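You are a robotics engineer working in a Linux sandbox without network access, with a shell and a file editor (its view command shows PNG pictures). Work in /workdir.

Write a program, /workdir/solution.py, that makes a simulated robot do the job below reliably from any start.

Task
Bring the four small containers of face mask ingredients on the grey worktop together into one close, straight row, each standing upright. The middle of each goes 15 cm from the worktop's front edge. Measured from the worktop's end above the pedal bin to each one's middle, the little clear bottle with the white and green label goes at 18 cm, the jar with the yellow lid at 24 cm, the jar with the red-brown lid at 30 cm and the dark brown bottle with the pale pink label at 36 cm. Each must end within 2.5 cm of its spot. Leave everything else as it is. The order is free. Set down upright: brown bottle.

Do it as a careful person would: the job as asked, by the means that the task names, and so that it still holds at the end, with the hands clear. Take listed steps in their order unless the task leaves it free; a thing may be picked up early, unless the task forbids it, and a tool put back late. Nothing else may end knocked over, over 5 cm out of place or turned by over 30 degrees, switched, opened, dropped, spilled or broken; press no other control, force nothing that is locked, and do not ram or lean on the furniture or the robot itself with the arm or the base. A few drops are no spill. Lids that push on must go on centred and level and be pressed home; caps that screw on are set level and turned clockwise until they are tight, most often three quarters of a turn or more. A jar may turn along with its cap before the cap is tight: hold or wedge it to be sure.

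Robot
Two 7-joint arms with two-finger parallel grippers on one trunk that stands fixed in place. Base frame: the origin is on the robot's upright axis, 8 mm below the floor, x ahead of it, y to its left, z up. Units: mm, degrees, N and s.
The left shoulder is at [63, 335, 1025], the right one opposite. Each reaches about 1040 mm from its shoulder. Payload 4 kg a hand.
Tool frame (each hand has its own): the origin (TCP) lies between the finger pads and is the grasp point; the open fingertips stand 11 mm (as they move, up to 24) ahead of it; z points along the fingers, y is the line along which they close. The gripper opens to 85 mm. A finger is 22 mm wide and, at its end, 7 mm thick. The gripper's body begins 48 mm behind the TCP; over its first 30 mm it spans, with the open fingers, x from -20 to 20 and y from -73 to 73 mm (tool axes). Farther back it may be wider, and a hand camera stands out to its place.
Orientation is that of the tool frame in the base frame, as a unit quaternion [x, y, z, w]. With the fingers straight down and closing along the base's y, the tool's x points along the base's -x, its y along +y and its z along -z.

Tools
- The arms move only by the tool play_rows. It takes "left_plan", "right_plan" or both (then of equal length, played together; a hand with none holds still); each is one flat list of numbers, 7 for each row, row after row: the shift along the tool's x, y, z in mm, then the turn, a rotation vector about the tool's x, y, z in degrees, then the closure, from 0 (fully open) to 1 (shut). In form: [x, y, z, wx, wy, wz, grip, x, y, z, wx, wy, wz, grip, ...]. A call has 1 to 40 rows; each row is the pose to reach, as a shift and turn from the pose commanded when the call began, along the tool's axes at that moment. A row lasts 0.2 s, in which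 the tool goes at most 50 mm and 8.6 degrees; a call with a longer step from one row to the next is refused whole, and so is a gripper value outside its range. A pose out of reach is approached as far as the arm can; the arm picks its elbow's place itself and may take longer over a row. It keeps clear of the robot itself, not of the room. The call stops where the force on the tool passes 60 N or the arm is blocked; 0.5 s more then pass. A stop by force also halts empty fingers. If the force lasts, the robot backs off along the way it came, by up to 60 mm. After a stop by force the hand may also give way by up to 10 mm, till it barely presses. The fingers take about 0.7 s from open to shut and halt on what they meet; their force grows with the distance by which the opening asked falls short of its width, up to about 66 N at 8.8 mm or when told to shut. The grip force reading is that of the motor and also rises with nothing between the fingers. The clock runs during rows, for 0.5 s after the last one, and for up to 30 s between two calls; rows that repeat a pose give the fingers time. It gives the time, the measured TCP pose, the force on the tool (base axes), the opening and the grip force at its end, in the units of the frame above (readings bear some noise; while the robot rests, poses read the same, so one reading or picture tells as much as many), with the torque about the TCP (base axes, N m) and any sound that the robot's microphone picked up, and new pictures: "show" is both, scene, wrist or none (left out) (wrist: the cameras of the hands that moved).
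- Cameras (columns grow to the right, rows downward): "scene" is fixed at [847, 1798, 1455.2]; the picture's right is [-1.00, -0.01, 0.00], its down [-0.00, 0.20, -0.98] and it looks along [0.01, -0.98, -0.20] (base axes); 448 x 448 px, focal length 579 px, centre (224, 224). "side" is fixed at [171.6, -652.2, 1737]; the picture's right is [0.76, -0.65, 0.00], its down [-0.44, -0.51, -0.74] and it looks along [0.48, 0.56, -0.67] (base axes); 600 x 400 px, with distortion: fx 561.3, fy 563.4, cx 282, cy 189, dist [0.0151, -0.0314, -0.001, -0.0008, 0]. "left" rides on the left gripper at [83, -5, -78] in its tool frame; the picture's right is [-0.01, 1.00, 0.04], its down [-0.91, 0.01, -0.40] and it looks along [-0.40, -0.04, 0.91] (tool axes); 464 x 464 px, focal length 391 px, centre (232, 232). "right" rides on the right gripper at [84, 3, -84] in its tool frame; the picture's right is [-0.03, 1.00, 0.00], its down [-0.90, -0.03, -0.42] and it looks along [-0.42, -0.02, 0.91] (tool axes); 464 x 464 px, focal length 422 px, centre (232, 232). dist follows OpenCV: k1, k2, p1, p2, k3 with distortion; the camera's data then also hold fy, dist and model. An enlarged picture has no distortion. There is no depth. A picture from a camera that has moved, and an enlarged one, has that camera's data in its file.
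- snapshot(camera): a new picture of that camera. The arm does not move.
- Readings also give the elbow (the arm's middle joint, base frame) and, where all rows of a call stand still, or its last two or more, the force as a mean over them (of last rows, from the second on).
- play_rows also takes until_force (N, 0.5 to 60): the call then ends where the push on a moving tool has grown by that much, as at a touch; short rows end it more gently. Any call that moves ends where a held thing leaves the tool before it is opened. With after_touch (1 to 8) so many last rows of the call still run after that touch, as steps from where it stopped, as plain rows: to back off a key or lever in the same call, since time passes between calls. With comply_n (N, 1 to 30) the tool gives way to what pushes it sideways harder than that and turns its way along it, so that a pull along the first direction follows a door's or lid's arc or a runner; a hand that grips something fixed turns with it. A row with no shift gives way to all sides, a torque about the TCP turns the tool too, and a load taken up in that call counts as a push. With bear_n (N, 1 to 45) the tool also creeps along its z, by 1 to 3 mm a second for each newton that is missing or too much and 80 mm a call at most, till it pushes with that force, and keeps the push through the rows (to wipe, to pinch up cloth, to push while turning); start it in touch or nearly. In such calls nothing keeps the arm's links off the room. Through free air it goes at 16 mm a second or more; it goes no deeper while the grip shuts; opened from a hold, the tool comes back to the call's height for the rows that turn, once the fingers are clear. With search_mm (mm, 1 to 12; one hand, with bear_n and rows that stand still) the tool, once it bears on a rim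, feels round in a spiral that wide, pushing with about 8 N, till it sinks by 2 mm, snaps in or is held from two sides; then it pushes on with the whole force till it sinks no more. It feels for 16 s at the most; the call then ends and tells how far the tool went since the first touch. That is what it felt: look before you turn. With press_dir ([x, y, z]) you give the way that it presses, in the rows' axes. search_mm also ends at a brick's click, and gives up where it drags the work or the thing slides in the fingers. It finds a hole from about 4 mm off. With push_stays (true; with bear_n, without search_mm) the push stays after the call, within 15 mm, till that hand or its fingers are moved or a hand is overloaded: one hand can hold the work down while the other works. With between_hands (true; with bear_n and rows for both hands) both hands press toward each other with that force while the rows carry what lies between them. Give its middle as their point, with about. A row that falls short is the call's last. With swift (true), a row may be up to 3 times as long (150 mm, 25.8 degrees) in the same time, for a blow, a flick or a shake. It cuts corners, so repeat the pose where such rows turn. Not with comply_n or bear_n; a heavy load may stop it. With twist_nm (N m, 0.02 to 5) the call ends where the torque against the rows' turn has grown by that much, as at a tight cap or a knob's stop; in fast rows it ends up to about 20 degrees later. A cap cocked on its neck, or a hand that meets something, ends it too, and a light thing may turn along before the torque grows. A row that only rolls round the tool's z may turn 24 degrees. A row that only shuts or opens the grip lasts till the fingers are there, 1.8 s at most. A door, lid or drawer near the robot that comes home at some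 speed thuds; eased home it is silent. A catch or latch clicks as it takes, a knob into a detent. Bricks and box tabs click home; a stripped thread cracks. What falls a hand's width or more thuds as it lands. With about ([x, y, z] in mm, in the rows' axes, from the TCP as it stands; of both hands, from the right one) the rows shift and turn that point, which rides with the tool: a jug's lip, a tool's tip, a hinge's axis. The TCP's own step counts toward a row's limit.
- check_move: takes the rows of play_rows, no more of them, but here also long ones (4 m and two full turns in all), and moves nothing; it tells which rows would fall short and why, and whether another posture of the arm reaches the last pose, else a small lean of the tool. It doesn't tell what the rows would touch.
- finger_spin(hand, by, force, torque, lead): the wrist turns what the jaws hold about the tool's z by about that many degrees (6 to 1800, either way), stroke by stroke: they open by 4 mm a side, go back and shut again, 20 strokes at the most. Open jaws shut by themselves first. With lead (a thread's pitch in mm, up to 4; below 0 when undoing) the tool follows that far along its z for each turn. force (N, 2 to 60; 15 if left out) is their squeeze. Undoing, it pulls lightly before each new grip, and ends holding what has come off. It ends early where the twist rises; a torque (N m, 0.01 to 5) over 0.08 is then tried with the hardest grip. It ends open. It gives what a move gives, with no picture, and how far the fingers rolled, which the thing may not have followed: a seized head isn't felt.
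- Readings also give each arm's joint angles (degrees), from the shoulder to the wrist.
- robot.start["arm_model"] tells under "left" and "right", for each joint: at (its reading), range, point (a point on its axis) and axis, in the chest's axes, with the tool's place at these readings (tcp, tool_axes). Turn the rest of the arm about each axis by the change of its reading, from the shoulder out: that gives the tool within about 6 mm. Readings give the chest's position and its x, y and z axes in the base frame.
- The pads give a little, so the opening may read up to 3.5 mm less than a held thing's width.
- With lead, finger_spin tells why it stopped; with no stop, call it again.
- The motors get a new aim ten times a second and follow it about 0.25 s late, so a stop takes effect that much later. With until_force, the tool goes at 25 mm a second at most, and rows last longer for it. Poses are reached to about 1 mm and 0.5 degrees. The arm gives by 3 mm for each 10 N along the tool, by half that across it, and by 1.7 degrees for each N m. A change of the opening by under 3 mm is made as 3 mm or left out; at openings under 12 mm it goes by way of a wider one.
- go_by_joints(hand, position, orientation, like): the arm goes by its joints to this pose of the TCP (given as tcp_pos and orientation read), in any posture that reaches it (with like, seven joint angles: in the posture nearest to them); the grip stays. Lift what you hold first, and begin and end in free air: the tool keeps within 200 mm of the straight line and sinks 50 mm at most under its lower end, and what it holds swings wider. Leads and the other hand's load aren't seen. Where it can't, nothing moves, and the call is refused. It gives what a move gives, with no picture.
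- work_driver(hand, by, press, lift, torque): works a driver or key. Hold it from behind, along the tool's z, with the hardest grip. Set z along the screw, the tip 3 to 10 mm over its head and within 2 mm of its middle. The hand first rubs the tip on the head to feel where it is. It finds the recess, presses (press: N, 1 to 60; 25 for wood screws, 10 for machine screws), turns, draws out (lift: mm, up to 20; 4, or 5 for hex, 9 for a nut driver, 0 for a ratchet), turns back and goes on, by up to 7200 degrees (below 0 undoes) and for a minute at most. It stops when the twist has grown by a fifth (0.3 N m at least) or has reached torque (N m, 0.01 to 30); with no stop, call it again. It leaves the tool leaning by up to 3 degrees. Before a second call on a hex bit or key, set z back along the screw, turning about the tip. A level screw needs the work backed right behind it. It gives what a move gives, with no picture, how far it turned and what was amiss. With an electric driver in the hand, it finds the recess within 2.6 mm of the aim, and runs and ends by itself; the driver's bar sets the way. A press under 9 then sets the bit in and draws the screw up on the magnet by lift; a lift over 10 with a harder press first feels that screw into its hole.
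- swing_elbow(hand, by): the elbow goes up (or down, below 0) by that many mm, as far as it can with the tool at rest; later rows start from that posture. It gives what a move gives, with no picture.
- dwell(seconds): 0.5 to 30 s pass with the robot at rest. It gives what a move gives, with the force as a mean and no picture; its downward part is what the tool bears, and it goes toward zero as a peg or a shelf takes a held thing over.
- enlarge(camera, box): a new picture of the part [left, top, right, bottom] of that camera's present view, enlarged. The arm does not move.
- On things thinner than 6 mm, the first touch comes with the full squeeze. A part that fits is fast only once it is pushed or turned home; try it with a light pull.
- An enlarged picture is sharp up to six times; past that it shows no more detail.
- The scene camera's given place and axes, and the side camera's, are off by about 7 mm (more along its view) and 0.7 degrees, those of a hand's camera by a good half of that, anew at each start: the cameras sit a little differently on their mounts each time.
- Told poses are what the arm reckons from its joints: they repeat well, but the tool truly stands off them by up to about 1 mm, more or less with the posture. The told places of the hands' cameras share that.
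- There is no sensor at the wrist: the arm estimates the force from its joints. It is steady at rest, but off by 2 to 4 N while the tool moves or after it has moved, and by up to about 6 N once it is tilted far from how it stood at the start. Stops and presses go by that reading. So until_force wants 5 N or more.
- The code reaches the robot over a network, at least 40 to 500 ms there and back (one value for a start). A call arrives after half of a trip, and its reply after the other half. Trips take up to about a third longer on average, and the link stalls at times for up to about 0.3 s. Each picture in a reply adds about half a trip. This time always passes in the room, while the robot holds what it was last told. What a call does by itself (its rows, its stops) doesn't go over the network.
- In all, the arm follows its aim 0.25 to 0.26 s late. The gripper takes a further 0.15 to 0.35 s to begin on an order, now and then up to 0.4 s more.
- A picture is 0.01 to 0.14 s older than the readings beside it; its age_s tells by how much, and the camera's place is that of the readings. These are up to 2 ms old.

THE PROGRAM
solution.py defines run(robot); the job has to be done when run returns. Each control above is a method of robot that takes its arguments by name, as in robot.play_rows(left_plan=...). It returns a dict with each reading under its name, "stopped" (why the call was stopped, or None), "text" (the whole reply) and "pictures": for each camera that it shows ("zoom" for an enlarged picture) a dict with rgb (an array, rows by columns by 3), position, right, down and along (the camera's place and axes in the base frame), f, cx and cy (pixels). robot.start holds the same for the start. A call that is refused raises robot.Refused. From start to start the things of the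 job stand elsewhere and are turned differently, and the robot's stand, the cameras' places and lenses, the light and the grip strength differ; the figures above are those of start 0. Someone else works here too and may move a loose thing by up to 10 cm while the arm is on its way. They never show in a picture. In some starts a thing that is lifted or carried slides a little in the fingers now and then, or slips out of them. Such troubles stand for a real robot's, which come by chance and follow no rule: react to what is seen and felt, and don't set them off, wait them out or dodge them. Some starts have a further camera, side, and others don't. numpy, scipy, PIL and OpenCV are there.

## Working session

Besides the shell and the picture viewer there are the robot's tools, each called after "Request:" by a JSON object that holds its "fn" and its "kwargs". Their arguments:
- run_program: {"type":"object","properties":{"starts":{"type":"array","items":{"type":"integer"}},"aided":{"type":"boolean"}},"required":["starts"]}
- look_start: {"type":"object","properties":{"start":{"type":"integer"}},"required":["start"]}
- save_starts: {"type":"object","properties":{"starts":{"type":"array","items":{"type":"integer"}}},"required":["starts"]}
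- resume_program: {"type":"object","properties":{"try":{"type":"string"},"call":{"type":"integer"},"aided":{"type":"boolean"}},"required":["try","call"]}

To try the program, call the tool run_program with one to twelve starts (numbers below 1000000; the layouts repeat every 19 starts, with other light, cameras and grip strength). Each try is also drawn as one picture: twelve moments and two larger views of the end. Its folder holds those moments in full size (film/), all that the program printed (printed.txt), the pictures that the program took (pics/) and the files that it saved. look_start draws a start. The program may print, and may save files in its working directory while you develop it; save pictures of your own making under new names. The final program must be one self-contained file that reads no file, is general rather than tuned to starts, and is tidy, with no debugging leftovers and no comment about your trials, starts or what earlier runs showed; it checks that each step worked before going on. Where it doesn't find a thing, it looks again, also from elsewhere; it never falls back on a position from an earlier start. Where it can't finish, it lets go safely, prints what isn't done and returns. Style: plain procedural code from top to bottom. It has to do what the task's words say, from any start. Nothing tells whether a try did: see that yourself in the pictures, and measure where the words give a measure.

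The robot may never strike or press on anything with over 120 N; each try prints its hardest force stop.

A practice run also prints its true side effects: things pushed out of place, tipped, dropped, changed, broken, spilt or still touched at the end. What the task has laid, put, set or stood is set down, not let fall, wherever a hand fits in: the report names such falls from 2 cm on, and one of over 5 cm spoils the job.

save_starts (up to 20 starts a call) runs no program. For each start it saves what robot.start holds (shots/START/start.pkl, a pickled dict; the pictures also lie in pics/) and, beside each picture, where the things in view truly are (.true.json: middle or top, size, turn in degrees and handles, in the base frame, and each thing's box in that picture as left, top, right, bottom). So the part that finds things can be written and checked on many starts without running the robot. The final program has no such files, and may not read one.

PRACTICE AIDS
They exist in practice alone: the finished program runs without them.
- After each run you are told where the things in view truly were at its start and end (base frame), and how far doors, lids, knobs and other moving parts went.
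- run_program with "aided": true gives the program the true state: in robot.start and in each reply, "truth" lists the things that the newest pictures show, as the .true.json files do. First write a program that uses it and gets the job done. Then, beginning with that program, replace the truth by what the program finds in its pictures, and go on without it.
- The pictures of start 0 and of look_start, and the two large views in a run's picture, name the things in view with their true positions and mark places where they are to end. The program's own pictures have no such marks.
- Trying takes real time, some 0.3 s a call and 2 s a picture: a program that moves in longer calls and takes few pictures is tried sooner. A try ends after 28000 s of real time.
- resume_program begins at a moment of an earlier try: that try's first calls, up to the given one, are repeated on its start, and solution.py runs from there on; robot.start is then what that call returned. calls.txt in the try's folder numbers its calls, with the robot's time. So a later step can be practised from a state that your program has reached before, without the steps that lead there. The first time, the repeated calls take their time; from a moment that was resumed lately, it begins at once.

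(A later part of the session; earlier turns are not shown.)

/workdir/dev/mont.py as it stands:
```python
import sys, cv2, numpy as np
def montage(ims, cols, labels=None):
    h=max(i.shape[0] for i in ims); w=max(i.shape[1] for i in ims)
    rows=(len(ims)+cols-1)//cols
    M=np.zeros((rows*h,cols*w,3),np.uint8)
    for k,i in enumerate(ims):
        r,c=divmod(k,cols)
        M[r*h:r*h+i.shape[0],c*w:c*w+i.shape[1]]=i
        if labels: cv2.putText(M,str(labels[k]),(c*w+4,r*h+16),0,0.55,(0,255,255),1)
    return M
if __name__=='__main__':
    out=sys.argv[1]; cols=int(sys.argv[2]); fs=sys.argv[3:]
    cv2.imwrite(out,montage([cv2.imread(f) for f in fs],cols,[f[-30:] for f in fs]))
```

Request:
{"fn": "run_program", "kwargs": {"starts": [0,4,6,9,15,16], "aided": true}}

```text
start 0: the program ran to its end; ended at 67 s after 22 calls; force stops 0; side effects: none; picture: runs/003_start0/film.png
truly, at the start (base frame, mm): oil dropper bottle middle [516.0, -181.0, 958.0], turned -44.0 degrees; right sink unit worktop top [952.0, -76.0, 918.0], turned -134.0 degrees; spice jar middle [792.0, -14.0, 968.0], turned 17.0 degrees; turmeric jar middle [789.0, 111.0, 955.0], turned -44.0 degrees; rose water bottle middle [629.0, -200.0, 970.0], turned -75.0 degrees; lid middle [516.0, -181.0, 993.0], turned -44.0 degrees; lid middle [629.0, -200.0, 1015.0], turned -75.0 degrees
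truly, at the end (base frame, mm): oil dropper bottle middle [516.0, -181.0, 958.0], turned -44.0 degrees; right sink unit worktop top [952.0, -76.0, 918.0], turned -134.0 degrees; spice jar middle [792.0, -14.0, 968.0], turned 17.0 degrees; turmeric jar middle [789.0, 111.0, 955.0], turned -44.0 degrees; rose water bottle middle [629.0, -200.0, 970.0], turned -75.0 degrees; lid middle [516.0, -181.0, 993.0], turned -44.0 degrees; lid middle [629.0, -200.0, 1015.0], turned -75.0 degrees
start left 0.0 None [349.8, 138.4, 1197.0] [32.1, 5.5, -1.3, 73.0, 0.2, 101.6, 146.5] [96.9, 313.1, 1443.9] [0.0, 0.0, 0.0]
start right 0.0 None [383.9, -252.7, 1167.1] [-50.2, 18.7, -88.5, 80.0, 18.9, 99.0, 144.9] [134.0, -437.1, 1425.0] [0.0, 0.0, 0.0]
coarse right 20.3 None [500.4, -259.7, 1269.8] [-6.6, -4.0, -19.0, 79.1, 6.4, 70.7, -13.2] [27.7, -331.9, 1444.1] [0.1, -0.3, 1.3]
coarse right 22.6 None [500.0, -129.9, 1269.9] [-0.2, 5.5, -22.5, 67.5, -4.8, 78.4, 13.3] [98.0, -335.9, 1444.0] [-1.8, -1.8, 2.5]
coarse right 24.8 None [599.9, -40.7, 1251.1] [20.5, 15.3, -20.6, 66.7, 24.1, 60.8, -28.2] [163.8, -297.0, 1431.0] [-0.8, -0.6, 2.0]
fine right 27.4 None [543.2, -189.4, 1150.9] [-25.3, 19.6, -47.4, 74.0, 1.8, 74.0, 35.2] [179.9, -395.0, 1422.9] [-1.6, 1.2, -0.1]
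fine right 30.4 None [613.4, -197.3, 1150.7] [5.0, 23.2, -24.6, 64.3, 23.7, 77.3, -40.3] [222.9, -322.1, 1412.0] [-2.7, -0.2, 3.0]
fine right 32.7 None [636.0, -109.4, 1190.5] [3.7, 28.7, -35.7, 52.0, 21.3, 78.9, -10.3] [258.9, -324.1, 1395.8] [-0.2, 0.5, 1.4]
fine right 35.1 None [723.2, -61.8, 1143.2] [2.3, 49.1, -46.2, 28.8, 17.3, 83.3, 34.5] [375.2, -325.0, 1303.9] [-0.5, 0.1, 2.0]
fine right 37.3 None [777.5, -5.4, 1173.2] [12.2, 47.7, -36.1, 27.8, 22.4, 69.6, 6.8] [363.0, -270.9, 1311.0] [-1.9, -0.2, 1.5]
hover right 40.6 None [493.0, -188.4, 1068.6] [-24.5, -0.6, -41.3, 113.6, -2.0, 31.8, 3.0] [49.0, -333.0, 1445.1] [1.2, 1.0, 2.1]
hover right 42.6 None [607.6, -205.4, 1066.9] [-15.0, 15.8, -34.9, 97.8, 18.1, 35.1, -14.3] [166.1, -365.0, 1431.1] [1.0, 0.5, 2.8]
fine left 49.3 None [807.4, 128.9, 1157.9] [11.0, 42.6, -12.2, 35.2, 10.1, 65.9, -2.6] [340.1, 280.9, 1335.1] [0.9, -0.8, -0.5]
fine left 52.2 None [749.2, 0.3, 1119.3] [49.2, 49.4, 31.2, 36.9, 13.4, 68.8, -55.6] [275.1, 89.9, 1296.0] [1.2, 1.2, -0.7]
fine left 55.5 None [769.5, 110.0, 1138.8] [-1.8, 48.3, -31.0, 31.1, -1.3, 75.8, 42.2] [370.9, 346.0, 1307.0] [-0.9, -1.1, 1.4]
fine left 58.5 None [679.3, -53.0, 1182.5] [27.5, 41.4, -14.5, 29.3, 11.4, 79.3, -2.5] [308.0, 207.1, 1341.0] [-0.3, -1.7, 0.9]
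hover left 60.5 None [770.5, -4.9, 1068.9] [20.4, 44.8, -12.4, 46.5, 11.3, 54.2, -4.7] [339.2, 232.0, 1323.9] [-0.7, -0.3, 0.7]
hover left 62.5 None [767.3, 117.4, 1067.5] [10.6, 37.0, -11.5, 61.1, 9.1, 47.5, -4.3] [309.0, 289.1, 1361.0] [0.1, 0.1, 0.5]

start 4: the program ran to its end; ended at 67 s after 22 calls; force stops 0; side effects: none; picture: runs/003_start4/film.png
truly, at the start (base frame, mm): oil dropper bottle middle [684.0, -185.0, 940.0], turned -5.0 degrees; right sink unit worktop top [899.0, 141.0, 900.0], turned -95.0 degrees; spice jar middle [808.0, 121.0, 950.0], turned 88.0 degrees; turmeric jar middle [712.0, 214.0, 937.0], turned -5.0 degrees; rose water bottle middle [801.0, -155.0, 952.0], turned -64.0 degrees; lid middle [712.0, 214.0, 969.0], turned -5.0 degrees
truly, at the end (base frame, mm): oil dropper bottle middle [684.0, -185.0, 940.0], turned -5.0 degrees; right sink unit worktop top [899.0, 141.0, 900.0], turned -95.0 degrees; spice jar middle [808.0, 121.0, 950.0], turned 88.0 degrees; turmeric jar middle [712.0, 214.0, 937.0], turned -5.0 degrees; rose water bottle middle [801.0, -155.0, 952.0], turned -64.0 degrees; lid middle [684.0, -185.0, 975.0], turned -5.0 degrees; lid middle [712.0, 214.0, 969.0], turned -5.0 degrees
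start left 0.0 None [333.0, 174.2, 1190.9] [29.8, 0.7, 0.4, 79.3, -0.1, 100.1, 150.6] [67.0, 331.8, 1445.7] [0.0, 0.0, 0.0]
start right 0.0 None [315.0, -568.1, 1131.9] [-42.1, 4.5, 1.3, 86.0, -0.1, 89.3, -136.5] [81.1, -355.9, 1443.8] [0.0, 0.0, 0.0]
coarse right 20.9 None [500.2, -260.6, 1270.3] [-3.6, -4.2, -16.3, 79.5, 7.0, 70.3, -13.7] [27.0, -334.1, 1443.9] [-3.5, -0.5, -0.5]
coarse right 23.2 None [500.0, -130.2, 1269.8] [2.2, 5.2, -19.5, 67.8, -5.5, 78.2, 13.8] [96.1, -334.1, 1443.9] [-2.1, -1.7, -0.7]
coarse right 25.3 None [601.0, -40.5, 1250.5] [22.1, 15.2, -17.9, 66.5, 22.6, 60.6, -27.4] [162.9, -294.0, 1430.9] [-2.3, -1.4, 0.0]
fine right 27.7 None [634.5, -197.9, 1134.6] [-15.5, 31.3, -41.1, 59.1, 8.8, 76.8, 31.6] [264.9, -394.0, 1386.9] [-0.3, -0.7, -0.3]
fine right 30.6 None [711.5, -153.2, 1132.1] [14.7, 40.0, -15.8, 38.1, 22.6, 84.5, -34.2] [322.1, -267.0, 1348.0] [-2.0, 0.3, 0.3]
fine right 32.9 None [658.6, -67.2, 1171.0] [12.6, 32.9, -26.5, 46.5, 18.3, 78.2, -7.8] [281.9, -285.9, 1379.0] [-1.3, 0.1, 0.4]
fine right 36.1 None [678.8, 12.1, 1127.2] [6.9, 46.1, -41.4, 37.6, 10.8, 77.2, 35.9] [359.2, -300.9, 1319.0] [-1.7, -1.0, 0.6]
fine right 38.7 None [685.4, 119.2, 1158.6] [24.3, 45.7, -29.9, 31.2, 17.2, 70.4, 7.6] [334.9, -211.9, 1320.9] [-2.4, -1.1, 0.0]
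hover right 41.9 None [661.7, -190.7, 1050.2] [-2.4, 22.3, -21.5, 90.0, 15.3, 35.0, -11.3] [217.1, -343.0, 1415.2] [-1.8, -0.8, -1.1]
hover right 44.6 None [778.1, -159.7, 1051.9] [4.2, 37.9, -18.4, 63.7, 17.7, 45.1, -10.6] [317.0, -317.1, 1358.0] [-3.2, -0.4, -0.6]
fine left 51.1 None [704.1, 249.6, 1151.6] [1.4, 30.3, -11.9, 52.4, 7.8, 73.2, -3.2] [271.0, 330.0, 1389.0] [-0.3, 0.5, 0.4]
fine left 53.4 None [719.3, 156.4, 1131.0] [23.6, 42.3, 1.9, 33.7, 17.2, 86.9, -47.7] [321.9, 221.0, 1336.1] [-0.7, 0.8, -0.2]
fine left 56.6 None [696.9, 173.7, 1132.0] [-4.4, 38.1, -26.4, 44.7, 1.4, 79.8, 37.5] [315.9, 355.9, 1357.8] [0.5, 0.0, 2.2]
fine left 59.0 None [692.0, 16.5, 1170.1] [21.6, 38.7, -14.1, 35.7, 10.6, 78.4, -3.4] [304.9, 238.9, 1354.0] [1.2, 1.9, 1.8]
hover left 61.2 None [787.0, 126.8, 1049.8] [9.2, 40.3, -13.3, 58.7, 11.9, 47.1, -6.1] [327.9, 292.0, 1347.0] [0.1, 0.5, 0.6]
hover left 63.2 None [689.1, 219.4, 1049.9] [0.9, 23.9, -12.9, 86.7, 9.8, 35.0, -6.7] [229.0, 332.9, 1410.0] [0.4, 0.3, 1.1]

start 6: the program ran to its end; ended at 58 s after 22 calls; force stops 0; side effects: none; picture: runs/003_start6/film.png
truly, at the start (base frame, mm): oil dropper bottle middle [569.0, -267.0, 948.0], turned -1.0 degrees; right sink unit worktop top [855.0, 73.0, 908.0], turned -91.0 degrees; spice jar middle [750.0, 188.0, 958.0], turned 174.0 degrees; turmeric jar middle [566.0, 133.0, 945.0], turned -1.0 degrees; rose water bottle middle [685.0, -205.0, 960.0], turned -5.0 degrees; lid middle [566.0, 133.0, 977.0], turned -1.0 degrees; yellow sponge middle [651.0, 269.0, 924.0]; lid middle [750.0, 188.0, 1003.0], turned 174.0 degrees; lid middle [569.0, -267.0, 983.0], turned -1.0 degrees; lid middle [685.0, -205.0, 1005.0], turned -5.0 degrees
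truly, at the end (base frame, mm): oil dropper bottle middle [569.0, -267.0, 948.0], turned -1.0 degrees; right sink unit worktop top [855.0, 73.0, 908.0], turned -91.0 degrees; spice jar middle [750.0, 188.0, 958.0], turned 174.0 degrees; turmeric jar middle [566.0, 133.0, 945.0], turned -1.0 degrees; rose water bottle middle [685.0, -205.0, 960.0], turned -5.0 degrees; lid middle [569.0, -267.0, 983.0], turned -1.0 degrees; lid middle [685.0, -205.0, 1005.0], turned -5.0 degrees; lid middle [566.0, 133.0, 977.0], turned -1.0 degrees; yellow sponge middle [651.0, 269.0, 924.0]; lid middle [750.0, 188.0, 1003.0], turned 174.0 degrees
start left 0.0 None [422.8, 178.7, 1096.8] [-18.9, 19.4, -58.7, 83.2, 16.6, 86.8, 141.0] [185.1, 382.0, 1422.9] [0.0, 0.0, 0.0]
start right 0.0 None [330.4, -178.9, 1211.6] [29.3, 0.7, 0.4, 75.4, 0.0, 104.0, 151.2] [67.1, -331.9, 1445.9] [0.0, 0.0, 0.0]
coarse right 19.1 None [499.8, -259.3, 1270.0] [-1.6, -4.1, -14.5, 79.3, 6.8, 70.6, -13.4] [27.9, -335.1, 1443.8] [1.4, -2.2, -0.5]
coarse right 20.9 None [499.7, -130.0, 1270.0] [4.0, 5.1, -17.7, 67.8, -5.4, 78.2, 13.4] [95.9, -333.1, 1444.0] [0.7, -2.7, 1.5]
coarse right 22.6 None [600.6, -40.3, 1249.5] [23.3, 15.2, -16.5, 66.6, 22.4, 60.6, -26.7] [162.0, -291.9, 1431.1] [-0.1, -1.7, 1.7]
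fine right 24.7 None [611.3, -280.6, 1140.0] [-18.2, 23.0, -23.6, 66.5, -5.7, 75.1, 40.5] [212.1, -386.1, 1413.0] [0.0, -1.8, 2.2]
fine right 27.0 None [688.5, -228.2, 1140.9] [13.3, 32.3, -3.2, 49.3, 14.0, 79.9, -32.5] [279.0, -282.9, 1381.0] [-2.0, -1.3, 0.4]
fine right 28.8 None [628.2, -147.8, 1179.1] [8.7, 22.4, -15.0, 60.1, 7.0, 73.2, -3.1] [218.0, -310.9, 1413.9] [-0.5, -1.9, 0.0]
fine right 30.7 None [648.0, -46.1, 1140.1] [7.2, 38.3, -27.5, 43.2, 1.7, 81.5, 36.8] [316.9, -304.0, 1357.0] [0.1, -0.8, 1.7]
fine right 32.8 None [655.4, 62.8, 1177.0] [24.4, 39.5, -18.8, 34.5, 7.7, 77.5, 8.9] [305.0, -225.0, 1351.0] [1.2, -1.0, 0.9]
hover right 35.7 None [546.7, -270.0, 1056.1] [-3.2, 4.2, -10.1, 111.5, 0.0, 29.2, 1.2] [88.8, -336.9, 1445.0] [0.1, 0.2, 0.7]
hover right 37.4 None [662.4, -209.1, 1058.1] [4.1, 20.2, -9.7, 90.2, 6.6, 35.0, -4.8] [205.0, -324.9, 1420.0] [-0.1, -0.9, 0.6]
fine left 42.5 None [653.4, 175.8, 1159.8] [5.5, 24.6, -15.9, 60.5, 8.7, 70.6, -4.4] [233.0, 318.9, 1408.0] [0.3, -0.9, 0.9]
fine left 45.0 None [673.7, 83.1, 1138.9] [29.5, 38.8, -2.5, 38.9, 20.4, 86.1, -49.3] [292.0, 205.2, 1353.1] [-0.1, 1.1, 2.0]
fine left 48.5 None [656.2, 94.8, 1139.7] [0.5, 36.0, -30.5, 48.2, 3.0, 78.7, 35.8] [305.0, 333.8, 1366.9] [-1.7, -1.1, 0.3]
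fine left 50.0 None [662.2, -57.9, 1176.8] [28.9, 42.2, -16.3, 27.6, 14.1, 83.3, -3.6] [309.1, 199.1, 1337.1] [0.4, -1.4, 1.0]
hover left 52.3 None [729.0, 191.0, 1056.1] [3.4, 29.5, -12.7, 76.6, 8.9, 39.4, -5.2] [266.0, 323.1, 1391.9] [0.8, 0.2, 1.4]
hover left 55.1 None [545.1, 141.0, 1057.9] [5.5, 8.6, -17.8, 106.2, 6.3, 30.7, -4.9] [122.0, 329.8, 1440.9] [-0.8, -1.1, 0.7]

start 9: the program ran to its end; ended at 54 s after 22 calls; force stops 0; side effects: none; picture: runs/003_start9/film.png
truly, at the start (base frame, mm): oil dropper bottle middle [462.0, -189.0, 941.0], turned -48.0 degrees; right sink unit worktop top [908.0, -109.0, 901.0], turned -138.0 degrees; spice jar middle [720.0, -70.0, 951.0], turned 136.0 degrees; turmeric jar middle [753.0, 85.0, 938.0], turned -48.0 degrees; rose water bottle middle [541.0, -204.0, 953.0], turned -78.0 degrees; lid middle [462.0, -189.0, 976.0], turned -48.0 degrees; lid middle [541.0, -204.0, 998.0], turned -78.0 degrees; lid middle [720.0, -70.0, 996.0], turned 136.0 degrees; lid middle [753.0, 85.0, 970.0], turned -48.0 degrees
truly, at the end (base frame, mm): oil dropper bottle middle [462.0, -189.0, 941.0], turned -48.0 degrees; right sink unit worktop top [908.0, -109.0, 901.0], turned -138.0 degrees; spice jar middle [720.0, -70.0, 951.0], turned 136.0 degrees; turmeric jar middle [753.0, 85.0, 938.0], turned -48.0 degrees; rose water bottle middle [541.0, -204.0, 953.0], turned -78.0 degrees; lid middle [541.0, -204.0, 998.0], turned -78.0 degrees; lid middle [462.0, -189.0, 976.0], turned -48.0 degrees; lid middle [720.0, -70.0, 996.0], turned 136.0 degrees
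start left 0.0 None [358.8, 113.2, 1182.9] [19.7, 9.1, -20.1, 72.0, 3.2, 99.5, 140.9] [121.9, 314.0, 1441.0] [0.0, 0.0, 0.0]
start right 0.0 None [409.8, -208.0, 1139.8] [-27.4, 15.6, -62.5, 79.6, 13.8, 92.9, 146.4] [152.0, -386.9, 1432.1] [0.0, 0.0, 0.0]
coarse right 18.6 None [500.5, -259.7, 1270.0] [-8.2, -4.1, -20.4, 79.2, 6.3, 70.5, -13.0] [27.0, -331.0, 1444.2] [-0.4, 0.7, -0.2]
coarse right 20.2 None [499.2, -129.9, 1270.3] [-1.4, 5.6, -24.2, 67.3, -4.2, 78.5, 12.9] [97.8, -337.0, 1444.0] [-0.8, 0.6, 2.1]
coarse right 21.6 None [600.1, -40.3, 1250.5] [19.5, 15.6, -22.0, 66.3, 24.2, 61.2, -28.0] [167.0, -298.0, 1430.9] [-0.9, 3.3, 1.3]
fine right 23.7 None [493.2, -192.9, 1133.3] [-38.5, 14.1, -57.6, 85.3, -1.8, 69.3, 38.5] [131.2, -397.1, 1434.0] [-0.6, 1.3, 1.7]
fine right 26.1 None [561.2, -208.7, 1133.9] [-5.1, 17.2, -36.1, 77.4, 25.3, 72.7, -44.5] [180.0, -346.8, 1428.1] [0.9, 0.6, 2.7]
fine right 27.7 None [591.9, -123.2, 1171.4] [-7.1, 23.3, -46.7, 66.5, 22.5, 72.5, -13.8] [220.2, -356.9, 1412.9] [0.8, 1.2, 1.1]
fine right 29.3 None [696.2, -60.7, 1134.4] [3.1, 48.7, -52.0, 30.8, 25.8, 87.4, 30.1] [372.9, -321.0, 1306.1] [-0.2, 1.5, 2.5]
fine right 30.7 None [752.5, -21.6, 1161.2] [7.4, 45.6, -46.1, 36.1, 31.1, 69.8, 2.0] [356.1, -298.9, 1322.0] [0.3, 0.7, 2.0]
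hover right 33.5 None [439.7, -197.4, 1051.0] [-37.7, -11.2, -45.6, 123.1, -26.6, 32.0, 29.1] [-12.2, -283.0, 1437.1] [0.9, 1.4, 1.0]
hover right 35.2 None [519.8, -210.6, 1050.0] [-37.9, 6.7, -56.6, 112.6, 13.8, 29.7, -11.4] [89.9, -363.9, 1442.9] [-0.1, 3.3, 2.0]
fine left 40.4 None [790.1, 99.5, 1142.5] [12.8, 43.5, -15.3, 35.0, 13.1, 68.4, -4.1] [342.9, 272.0, 1331.0] [-0.1, -0.5, -0.6]
fine left 42.2 None [731.2, -13.2, 1115.3] [44.4, 48.6, 17.1, 33.0, 18.9, 74.6, -53.6] [289.9, 112.0, 1301.9] [-1.0, 0.4, -0.2]
fine left 44.9 None [742.9, 79.2, 1124.5] [2.8, 46.0, -24.6, 35.1, -4.8, 75.7, 42.6] [361.0, 321.9, 1319.0] [1.9, -1.3, 0.4]
fine left 46.7 None [647.5, -78.0, 1170.1] [31.7, 40.4, -9.7, 32.0, 7.4, 79.8, -1.8] [294.0, 191.9, 1346.1] [0.9, -1.0, -0.1]
hover left 48.8 None [701.3, -57.4, 1050.2] [25.7, 39.1, -10.9, 60.4, 9.8, 46.2, -5.1] [300.9, 219.9, 1352.0] [0.6, -0.4, -0.7]
hover left 50.2 None [731.4, 92.2, 1051.5] [14.1, 33.4, -9.0, 70.4, 7.0, 41.5, -3.7] [284.9, 279.0, 1377.0] [0.3, -1.0, -0.3]

start 15: the program ran to its end; ended at 53 s after 22 calls; force stops 0; side effects: none; picture: runs/003_start15/film.png
truly, at the start (base frame, mm): oil dropper bottle middle [518.0, -11.0, 951.0], turned -41.0 degrees; right sink unit worktop top [893.0, 62.0, 911.0], turned -131.0 degrees; spice jar middle [761.0, 220.0, 961.0], turned -67.0 degrees; turmeric jar middle [770.0, 300.0, 947.0], turned -41.0 degrees; rose water bottle middle [624.0, -146.0, 962.0], turned -39.0 degrees; lid middle [518.0, -11.0, 985.0], turned -41.0 degrees; lid middle [624.0, -146.0, 1007.0], turned -39.0 degrees
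truly, at the end (base frame, mm): oil dropper bottle middle [518.0, -11.0, 951.0], turned -41.0 degrees; right sink unit worktop top [893.0, 62.0, 911.0], turned -131.0 degrees; spice jar middle [761.0, 220.0, 961.0], turned -67.0 degrees; turmeric jar middle [770.0, 300.0, 947.0], turned -41.0 degrees; rose water bottle middle [624.0, -146.0, 962.0], turned -39.0 degrees; lid middle [624.0, -146.0, 1007.0], turned -39.0 degrees; lid middle [761.0, 220.0, 1005.0], turned -67.0 degrees; lid middle [770.0, 300.0, 980.0], turned -41.0 degrees; lid middle [518.0, -11.0, 985.0], turned -41.0 degrees
start left 0.0 None [326.8, 186.7, 1195.0] [35.6, -1.0, 7.3, 80.2, 0.2, 100.8, 151.8] [58.1, 338.1, 1446.0] [0.0, 0.0, 0.0]
start right 0.0 None [353.9, -127.9, 1189.3] [31.5, 6.6, -3.5, 73.2, 0.5, 100.3, 145.3] [104.1, -310.0, 1443.1] [0.0, 0.0, 0.0]
coarse right 19.2 None [499.9, -259.3, 1269.0] [-4.9, -3.9, -17.4, 79.0, 6.4, 71.0, -13.0] [28.9, -333.1, 1444.0] [-0.6, -3.9, -1.7]
coarse right 21.0 None [500.8, -130.3, 1270.8] [1.2, 5.2, -21.0, 67.8, -4.8, 77.8, 13.1] [95.8, -334.9, 1443.9] [-0.6, -3.5, -1.3]
coarse right 22.6 None [600.1, -39.8, 1250.6] [21.2, 15.3, -19.3, 66.7, 23.1, 60.6, -27.8] [163.0, -296.1, 1430.9] [-0.1, -3.2, -1.5]
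fine right 24.8 None [494.3, -74.6, 1144.2] [-4.1, 17.5, -35.9, 75.0, -3.4, 73.4, 39.4] [182.0, -345.0, 1426.9] [0.6, -1.0, 1.4]
fine right 27.2 None [561.0, -81.9, 1144.3] [21.8, 20.9, -16.9, 67.7, 19.3, 74.7, -38.2] [200.0, -280.0, 1418.9] [-1.2, -2.5, 0.0]
fine right 28.8 None [581.2, 6.6, 1180.9] [19.8, 27.6, -25.8, 53.3, 15.0, 76.6, -7.1] [243.0, -269.9, 1399.1] [0.5, -3.0, -0.5]
fine right 30.5 None [667.7, 50.2, 1134.8] [10.2, 46.2, -39.2, 36.5, 7.2, 76.0, 38.1] [358.2, -284.1, 1319.0] [0.4, -2.1, 1.2]
fine right 32.0 None [712.7, 105.9, 1160.7] [20.5, 42.7, -27.3, 40.4, 12.6, 58.2, 8.9] [326.9, -237.1, 1335.9] [-0.2, -3.6, 0.0]
hover right 34.1 None [498.8, -23.2, 1059.3] [12.3, 11.2, -26.3, 103.9, 10.8, 31.0, -8.8] [137.9, -319.1, 1438.1] [0.1, -2.2, -0.4]
hover right 35.8 None [602.5, -152.8, 1061.1] [2.6, 15.4, -19.0, 97.1, 9.1, 33.8, -6.6] [170.0, -331.1, 1431.1] [-1.5, -1.7, -0.7]
fine left 40.5 None [774.7, 245.5, 1160.9] [4.5, 40.7, -7.0, 32.9, 5.5, 78.5, -1.3] [333.0, 313.9, 1344.1] [-0.3, 0.3, -0.2]
fine left 42.1 None [740.1, 147.5, 1137.0] [28.0, 43.4, 9.0, 33.6, 17.3, 82.8, -49.5] [317.9, 199.0, 1330.0] [0.9, 1.3, -0.2]
fine left 44.7 None [726.2, 196.9, 1142.0] [-2.7, 42.9, -20.8, 32.5, -1.5, 86.6, 38.3] [344.0, 348.9, 1335.0] [-0.2, 0.1, -0.4]
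fine left 46.3 None [644.5, 54.5, 1182.1] [20.2, 30.7, -11.3, 45.8, 7.4, 79.2, -3.0] [262.9, 260.9, 1386.9] [-0.4, 0.9, 0.0]
hover left 48.9 None [738.4, 222.0, 1060.8] [3.5, 29.5, -8.9, 75.2, 7.1, 40.5, -4.3] [266.1, 322.9, 1390.9] [-0.2, 1.8, 0.2]
hover left 50.1 None [747.3, 301.5, 1061.1] [-2.4, 29.6, -7.3, 74.9, 5.3, 40.6, -3.1] [266.0, 344.0, 1390.9] [-0.5, -0.4, 0.6]

start 16: the program ran to its end; ended at 52 s after 22 calls; force stops 0; side effects: none; picture: runs/003_start16/film.png
truly, at the start (base frame, mm): oil dropper bottle middle [666.0, -185.0, 957.0], turned 6.0 degrees; right sink unit worktop top [870.0, 134.0, 917.0], turned -84.0 degrees; spice jar middle [747.0, 213.0, 967.0], turned -109.0 degrees; turmeric jar middle [611.0, 212.0, 953.0], turned 6.0 degrees; rose water bottle middle [798.0, -250.0, 968.0], turned 42.0 degrees; lid middle [611.0, 212.0, 986.0], turned 6.0 degrees; lid middle [747.0, 213.0, 1011.0], turned -109.0 degrees; yellow sponge middle [718.0, 341.0, 933.0]; lid middle [666.0, -185.0, 991.0], turned 6.0 degrees
truly, at the end (base frame, mm): oil dropper bottle middle [666.0, -185.0, 957.0], turned 6.0 degrees; right sink unit worktop top [870.0, 134.0, 917.0], turned -84.0 degrees; spice jar middle [747.0, 213.0, 967.0], turned -109.0 degrees; turmeric jar middle [611.0, 212.0, 953.0], turned 6.0 degrees; rose water bottle middle [798.0, -250.0, 968.0], turned 42.0 degrees; lid middle [611.0, 212.0, 986.0], turned 6.0 degrees; lid middle [666.0, -185.0, 991.0], turned 6.0 degrees; lid middle [747.0, 213.0, 1011.0], turned -109.0 degrees; yellow sponge middle [718.0, 341.0, 933.0]; lid middle [798.0, -250.0, 1013.0], turned 42.0 degrees
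start left 0.0 None [430.7, 161.5, 1106.1] [8.2, 14.1, -21.5, 80.2, 5.2, 86.6, 150.5] [159.9, 320.9, 1433.0] [0.0, 0.0, 0.0]
start right 0.0 None [310.4, -574.8, 1208.3] [-16.2, 6.0, 33.5, 71.1, -3.4, 103.8, -131.2] [103.9, -348.9, 1443.3] [0.0, 0.0, 0.0]
coarse right 18.7 None [498.9, -260.1, 1269.7] [-5.8, -4.3, -18.0, 79.3, 6.1, 70.6, -12.7] [25.9, -331.9, 1444.0] [1.1, 0.2, -1.2]
coarse right 20.4 None [500.1, -129.9, 1270.6] [0.6, 5.3, -21.6, 67.6, -4.9, 78.1, 13.4] [97.0, -334.8, 1444.0] [-0.1, 1.0, -0.1]
coarse right 21.9 None [600.1, -40.4, 1250.5] [21.0, 15.3, -19.7, 66.5, 23.4, 60.8, -27.9] [164.1, -295.9, 1431.1] [0.4, 0.6, -1.6]
fine right 23.9 None [670.9, -245.3, 1150.0] [-12.4, 33.8, -29.6, 48.6, 3.6, 82.4, 34.8] [285.1, -385.8, 1375.9] [0.1, 2.3, -0.9]
fine right 26.2 None [729.3, -181.7, 1147.8] [16.1, 39.6, -6.5, 36.0, 18.0, 83.5, -32.7] [319.0, -261.0, 1348.9] [1.0, -0.5, -0.1]
fine right 28.1 None [670.8, -108.3, 1189.4] [12.2, 32.1, -18.1, 43.0, 11.4, 81.1, -4.2] [277.8, -289.0, 1381.9] [0.3, 0.2, -1.9]
fine right 30.0 None [671.4, -19.9, 1144.6] [8.0, 43.3, -33.9, 35.5, 6.7, 82.6, 36.2] [343.7, -297.1, 1333.1] [-0.9, 1.6, 0.2]
fine right 31.4 None [658.2, 93.9, 1181.3] [24.7, 41.3, -24.7, 32.9, 12.3, 75.0, 8.0] [313.1, -220.1, 1343.0] [0.5, 2.6, -0.6]
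hover right 33.7 None [643.4, -192.5, 1068.7] [2.0, 18.2, -14.8, 91.5, 8.6, 36.1, -6.2] [189.9, -331.1, 1424.9] [1.2, 1.9, -0.4]
hover right 35.2 None [776.3, -251.3, 1067.6] [-0.6, 34.6, -12.7, 65.4, 10.9, 46.2, -6.0] [297.9, -338.1, 1372.0] [-0.6, 2.3, -0.2]
fine left 40.5 None [657.5, 212.0, 1168.6] [2.7, 24.3, -14.7, 59.2, 7.7, 72.4, -4.1] [231.0, 327.9, 1409.0] [1.0, -0.4, -0.2]
fine left 42.3 None [686.4, 123.3, 1149.1] [26.3, 38.8, -1.5, 37.0, 19.8, 87.9, -48.4] [299.0, 218.0, 1353.0] [0.6, -0.4, -3.2]
fine left 45.1 None [672.5, 134.3, 1148.0] [-2.2, 36.4, -29.1, 45.6, 2.3, 80.7, 36.6] [306.9, 345.8, 1364.9] [0.9, 1.0, 0.5]
fine left 46.6 None [684.8, -10.3, 1183.5] [23.1, 37.6, -15.9, 36.8, 12.4, 75.9, -4.3] [296.9, 234.9, 1359.0] [1.7, -1.0, -0.7]
hover left 48.7 None [724.4, 215.5, 1065.6] [0.9, 28.0, -13.6, 77.3, 9.9, 40.4, -6.0] [255.9, 332.0, 1397.0] [0.0, -1.9, -1.3]
hover left 50.3 None [588.6, 217.1, 1067.2] [-1.3, 10.6, -15.8, 102.0, 6.9, 32.9, -5.5] [136.0, 337.0, 1439.1] [1.5, -1.4, -0.6]
```

```bash
cd /workdir; cp solution.py dev/collect1.py; cat > dev/showviews.py <<'E'
import sys; sys.path.insert(0,'dev')
import pickle,cv2,numpy as np
from mont import montage
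V=pickle.load(open(sys.argv[1],'rb'))[2:]
cv2.imwrite('dev/o.png',montage([v['pic']['rgb'][...,::-1] for v in V],4,[f"{i+2} {v['tag']} {v['hand']}" for i,v in enumerate(V)]))
E
python3 dev/showviews.py runs/003_start9/views.pkl
```

```text
(no output)
```

View /workdir/dev/o.png

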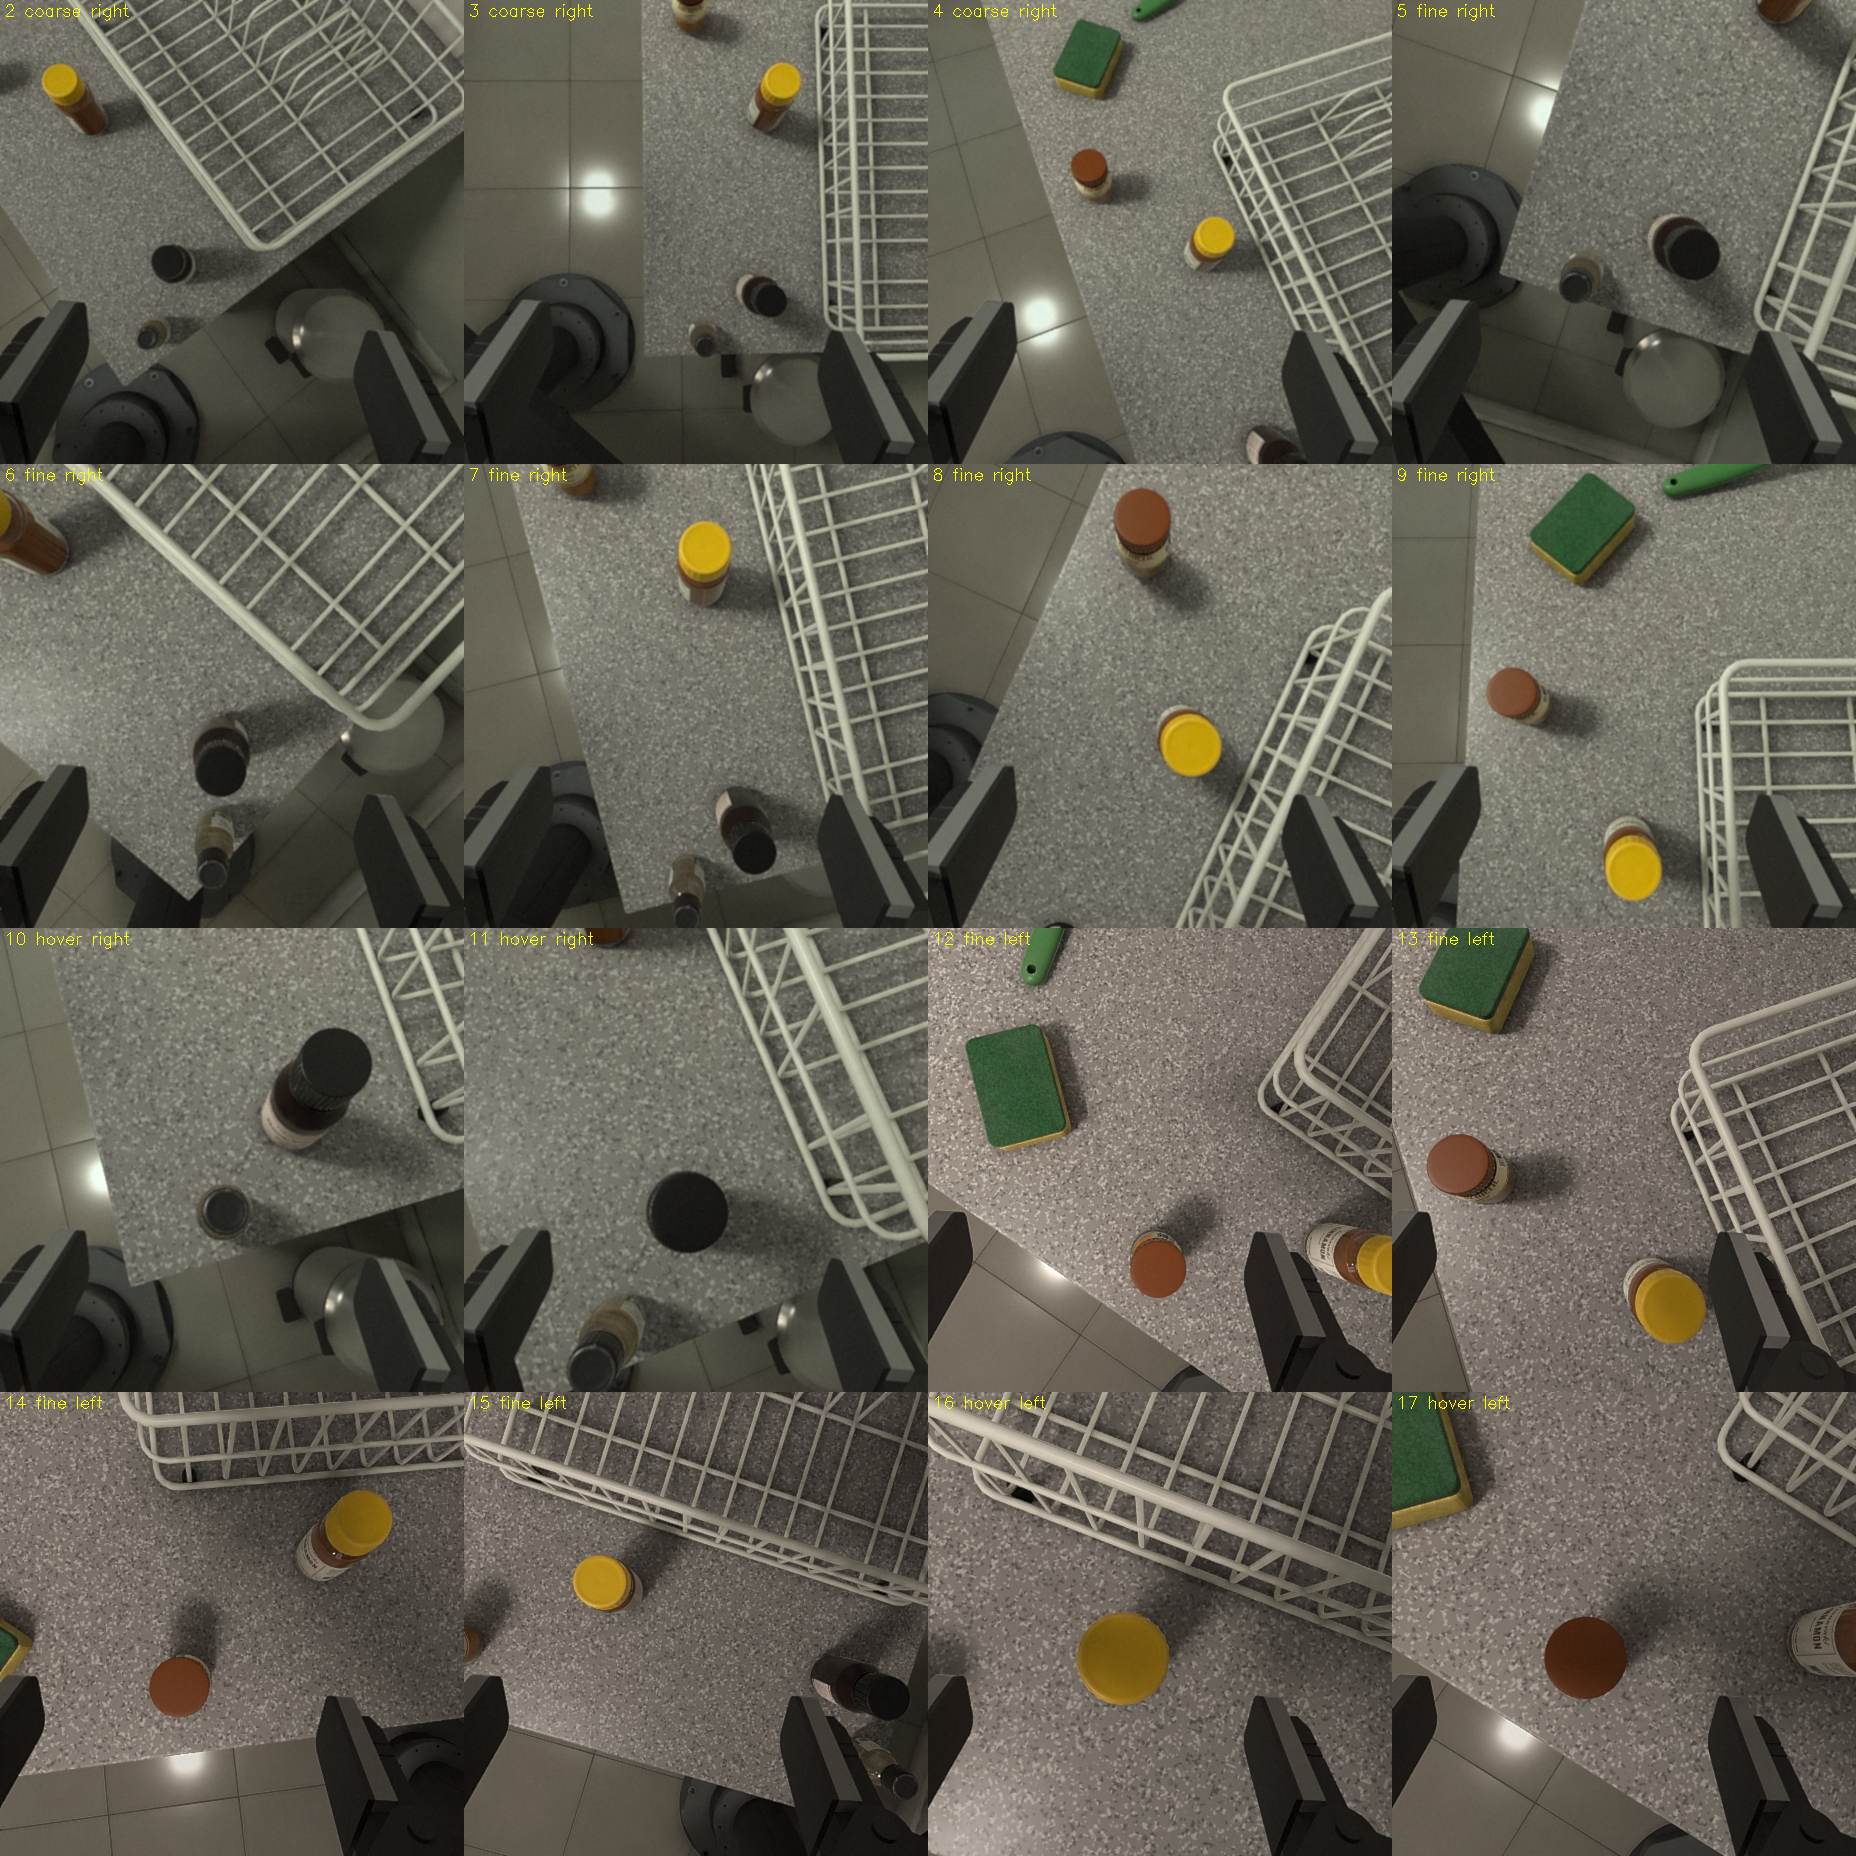

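```bash
cd /workdir; mkdir -p src; cat > dev/p1.py <<'E'
import sys; sys.path.insert(0,'/workdir/dev')
import numpy as np, cv2, pickle, time
from scipy.spatial.transform import Rotation
from scipy.optimize import least_squares
from scipy import ndimage
np.set_printoptions(suppress=True,precision=2,linewidth=200)

def make_view(hand, pic, tcp, R, opening):
    axes=Rotation.from_matrix(np.column_stack([pic['right'],pic['down'],pic['along']])).as_matrix()
    v=dict(hand=hand,rgb=pic['rgb'],f=pic['f'],centre=np.array([pic['cx'],pic['cy']])-0.5,told=(np.array(pic['position'],float),axes),tcp=tcp,tool=R)
    v['eye'],v['axes']=v['told']
    m=np.ones(pic['rgb'].shape[:2],np.uint8)
    for s in(-1,1):
        P=np.array([[x,s*y,z] for x,ys,z in((18,(-5,18),16),(-18,(-5,18),16),(27,(-5,38),-28),(-27,(-5,38),-28)) for y in np.array(ys)+opening/2])
        cv2.fillConvexPoly(m,cv2.convexHull(project(v,tcp+P@R.T).astype(np.int32)),0)
    v['open']=m
    g=cv2.cvtColor(pic['rgb'],cv2.COLOR_RGB2GRAY)
    k,d=cv2.SIFT_create(2500,contrastThreshold=0.01).detectAndCompute(g,m)
    v['keys']=np.array([q.pt for q in k])-0.25; v['desc']=d
    return v
def project(v,P):
    q=(P-v['eye'])@v['axes']
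    return v['centre']+v['f']*q[...,:2]/np.maximum(q[...,2:],1.0)
def rays(v,px):
    return np.c_[(px-v['centre'])/v['f'],np.ones(len(px))]@v['axes'].T
def on_level(v,px,z):
    d=rays(v,px); return v['eye'][:2]+d[:,:2]*((z-v['eye'][2])/d[:,2])[:,None]
def match(a,b):
    ms=cv2.BFMatcher().knnMatch(a['desc'],b['desc'],k=2)
    I=np.array([(m.queryIdx,m.trainIdx) for m,n in ms if m.distance<0.8*n.distance]).reshape(-1,2).astype(int)
    pa,pb=a['keys'][I[:,0]],b['keys'][I[:,1]]
    g0=on_level(a,pa,0)-on_level(b,pb,0); g1=on_level(a,pa,1)-on_level(b,pb,1)-g0
    z=-(g0*g1).sum(1)/(g1*g1).sum(1); gap=np.linalg.norm(g0+g1*z[:,None],axis=1)
    k=gap<15
    return pa[k],pb[k],z[k]
def seat(v,c):
    v['eye']=v['told'][0]+v['tool']@c[:3]; v['axes']=Rotation.from_rotvec(v['tool']@c[3:6],degrees=True).as_matrix()@v['told'][1]
def load(path,tags=('coarse','fine')):
    return [dict(make_view(o['hand'],o['pic'],*o['pose'],o['opening']),tag=o['tag'],truth=o['truth']) for o in pickle.load(open(path,'rb')) if o['tag'] in tags]
if __name__=='__main__':
  for s in (0,4,6,9,15,16):
    t=time.time(); V=load(f'/workdir/runs/003_start{s}/views.pkl')
    M=[(a,b,*match(a,b)) for i,a in enumerate(V) for b in V[:i]]
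    z=np.concatenate([m[4] for m in M]); h,e=np.histogram(z,np.arange(600,1100,5)); z0=e[h.argmax()]+2.5
    L=[]
    for a,b,pa,pb,z in M:
        d=on_level(a,pa,z0)-on_level(b,pb,z0); k=np.linalg.norm(d,axis=1)<20
        if k.sum()<15: continue
        k&=np.linalg.norm(d-np.median(d[k],0),axis=1)<3
        I=np.flatnonzero(k); I=I[::max(1,len(I)//40)]; L.append((a,b,pa[I],pb[I],k.sum()))
    def res(x):
        for v in V: seat(v,x[1:7] if v['hand']=='right' else x[7:13])
        return np.concatenate([(on_level(a,pa,x[0])-on_level(b,pb,x[0])).ravel() for a,b,pa,pb,_ in L]+[x[1:]*np.tile([.5,.5,.5,5,5,5],2)])
    x0=np.r_[z0,np.zeros(12)]; r0=res(x0); S=least_squares(res,x0,loss='soft_l1'); r=res(S.x)
    print(s,[l[4] for l in L]); print('  z',z0,S.x,'true',[t['top'][2] for t in V[0]['truth'] if 'top' in t],'rms',r0.std(),r[:-12].std(),time.time()-t)
E
python3 dev/p1.py
```

```text
0 [np.int64(232), np.int64(162), np.int64(274), np.int64(184), np.int64(233), np.int64(240), np.int64(142), np.int64(164), np.int64(171), np.int64(768), np.int64(183), np.int64(263), np.int64(318), np.int64(553), np.int64(505), np.int64(70), np.int64(125), np.int64(208), np.int64(408), np.int64(431), np.int64(542), np.int64(25), np.int64(53), np.int64(136), np.int64(20), np.int64(98), np.int64(256), np.int64(537), np.int64(16), np.int64(82), np.int64(114), np.int64(322), np.int64(464), np.int64(15), np.int64(38), np.int64(94), np.int64(76), np.int64(203), np.int64(481), np.int64(521), np.int64(495), np.int64(36), np.int64(88), np.int64(111), np.int64(110), np.int64(130), np.int64(277), np.int64(467), np.int64(393), np.int64(510), np.int64(444), np.int64(134), np.int64(191), np.int64(255), np.int64(344), np.int64(298), np.int64(472), np.int64(402), np.int64(228), np.int64(132), np.int64(202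), np.int64(265)]
  z 922.5 [917.72  -0.02  -3.7    5.11  -0.12   0.23   0.02   2.91   2.04  -1.88  -0.31  -0.29   0.04] true [918.0] rms 4.080697123198295 0.39705180077290475 2.5061933994293213
4 [np.int64(282), np.int64(179), np.int64(327), np.int64(161), np.int64(229), np.int64(239), np.int64(139), np.int64(193), np.int64(185), np.int64(732), np.int64(167), np.int64(299), np.int64(396), np.int64(616), np.int64(688), np.int64(72), np.int64(164), np.int64(233), np.int64(396), np.int64(303), np.int64(722), np.int64(68), np.int64(133), np.int64(45), np.int64(308), np.int64(585), np.int64(47), np.int64(117), np.int64(234), np.int64(360), np.int64(785), np.int64(42), np.int64(105), np.int64(32), np.int64(312), np.int64(497), np.int64(785), np.int64(875), np.int64(86), np.int64(217), np.int64(296), np.int64(296), np.int64(351), np.int64(799), np.int64(896), np.int64(705), np.int64(587), np.int64(734), np.int64(150), np.int64(290), np.int64(349), np.int64(412), np.int64(406), np.int64(761), np.int64(543), np.int64(278), np.int64(218), np.int64(248), np.int64(661)]
  z 907.5 [902.37  -4.06  -3.2    4.18  -0.27   0.2   -0.06  -2.47   2.61   6.73  -0.14   0.16   0.03] true [900.0] rms 2.229860945940928 0.46999026682054246 2.5966413021087646
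6 [np.int64(99), np.int64(44), np.int64(84), np.int64(111), np.int64(91), np.int64(83), np.int64(71), np.int64(61), np.int64(40), np.int64(536), np.int64(90), np.int64(132), np.int64(140), np.int64(390), np.int64(246), np.int64(49), np.int64(72), np.int64(173), np.int64(347), np.int64(163), np.int64(357), np.int64(26), np.int64(60), np.int64(103), np.int64(110), np.int64(213), np.int64(386), np.int64(16), np.int64(32), np.int64(61), np.int64(253), np.int64(175), np.int64(22), np.int64(59), np.int64(49), np.int64(108), np.int64(297), np.int64(209), np.int64(563), np.int64(19), np.int64(29), np.int64(76), np.int64(168), np.int64(48), np.int64(173), np.int64(353), np.int64(251), np.int64(468), np.int64(692), np.int64(37), np.int64(44), np.int64(91), np.int64(319), np.int64(204), np.int64(259), np.int64(406), np.int64(172), np.int64(105), np.int64(210), np.int64(354)]
  z 907.5 [911.1   -5.65  -5.67  -3.94  -0.11   0.44   0.12  -0.12   3.97  -4.41   0.46   0.36  -0.68] true [908.0] rms 4.182550063566427 0.43652682861800307 2.549410104751587
9 [np.int64(396), np.int64(302), np.int64(432), np.int64(229), np.int64(298), np.int64(319), np.int64(202), np.int64(219), np.int64(261), np.int64(831), np.int64(294), np.int64(433), np.int64(508), np.int64(608), np.int64(568), np.int64(166), np.int64(215), np.int64(344), np.int64(390), np.int64(421), np.int64(660), np.int64(91), np.int64(117), np.int64(275), np.int64(111), np.int64(130), np.int64(351), np.int64(673), np.int64(23), np.int64(50), np.int64(68), np.int64(259), np.int64(274), np.int64(26), np.int64(38), np.int64(80), np.int64(67), np.int64(98), np.int64(149), np.int64(452), np.int64(404), np.int64(489), np.int64(31), np.int64(47), np.int64(96), np.int64(139), np.int64(126), np.int64(204), np.int64(464), np.int64(283), np.int64(519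), np.int64(588), np.int64(78), np.int64(128), np.int64(142), np.int64(257), np.int64(223), np.int64(312), np.int64(252), np.int64(162), np.int64(114), np.int64(229), np.int64(293)]
  z 897.5 [902.12   2.34  -0.37  -2.22  -0.17   0.01  -0.3    3.44   2.33  -1.76  -0.3   -0.19   0.16] true [901.0] rms 2.012517241802007 0.5132594192291386 2.845635175704956
15 [np.int64(95), np.int64(48), np.int64(92), np.int64(55), np.int64(97), np.int64(138), np.int64(59), np.int64(104), np.int64(170), np.int64(498), np.int64(50), np.int64(134), np.int64(188), np.int64(441), np.int64(430), np.int64(26), np.int64(74), np.int64(112), np.int64(400), np.int64(425), np.int64(453), np.int64(13), np.int64(40), np.int64(64), np.int64(170), np.int64(237), np.int64(267), np.int64(486), np.int64(15), np.int64(50), np.int64(125), np.int64(288), np.int64(198), np.int64(29), np.int64(51), np.int64(202), np.int64(245), np.int64(241), np.int64(482), np.int64(363), np.int64(511), np.int64(34), np.int64(60), np.int64(178), np.int64(264), np.int64(277), np.int64(578), np.int64(431), np.int64(499), np.int64(785), np.int64(36), np.int64(99), np.int64(136), np.int64(469), np.int64(496), np.int64(465), np.int64(580), np.int64(308), np.int64(181), np.int64(428), np.int64(472)]
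  z 907.5 [910.81   3.58   8.33  -3.82  -0.05  -0.19   0.26   0.59   2.93  -1.16   0.37  -0.02   0.22] true [911.0] rms 4.404618020432312 0.3681260103832549 2.6605138778686523
16 [np.int64(537), np.int64(259), np.int64(496), np.int64(248), np.int64(381), np.int64(284), np.int64(176), np.int64(315), np.int64(255), np.int64(1036), np.int64(248), np.int64(468), np.int64(490), np.int64(805), np.int64(752), np.int64(116), np.int64(291), np.int64(346), np.int64(476), np.int64(361), np.int64(786), np.int64(47), np.int64(199), np.int64(270), np.int64(115), np.int64(43), np.int64(504), np.int64(790), np.int64(42), np.int64(67), np.int64(164), np.int64(370), np.int64(351), np.int64(39), np.int64(56), np.int64(25), np.int64(174), np.int64(422), np.int64(306), np.int64(566), np.int64(51), np.int64(116), np.int64(146), np.int64(315), np.int64(214), np.int64(420), np.int64(768), np.int64(460), np.int64(414), np.int64(549), np.int64(85), np.int64(160), np.int64(170), np.int64(372), np.int64(299), np.int64(434), np.int64(437), np.int64(238), np.int64(142), np.int64(200), np.int64(433)]
  z 917.5 [916.5    2.32   4.47   0.6   -0.21  -0.29  -0.25  -2.31   6.27   4.2    0.09   0.36   0.47] true [917.0] rms 3.406082553666556 0.32393514548437824 2.7961599826812744
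```

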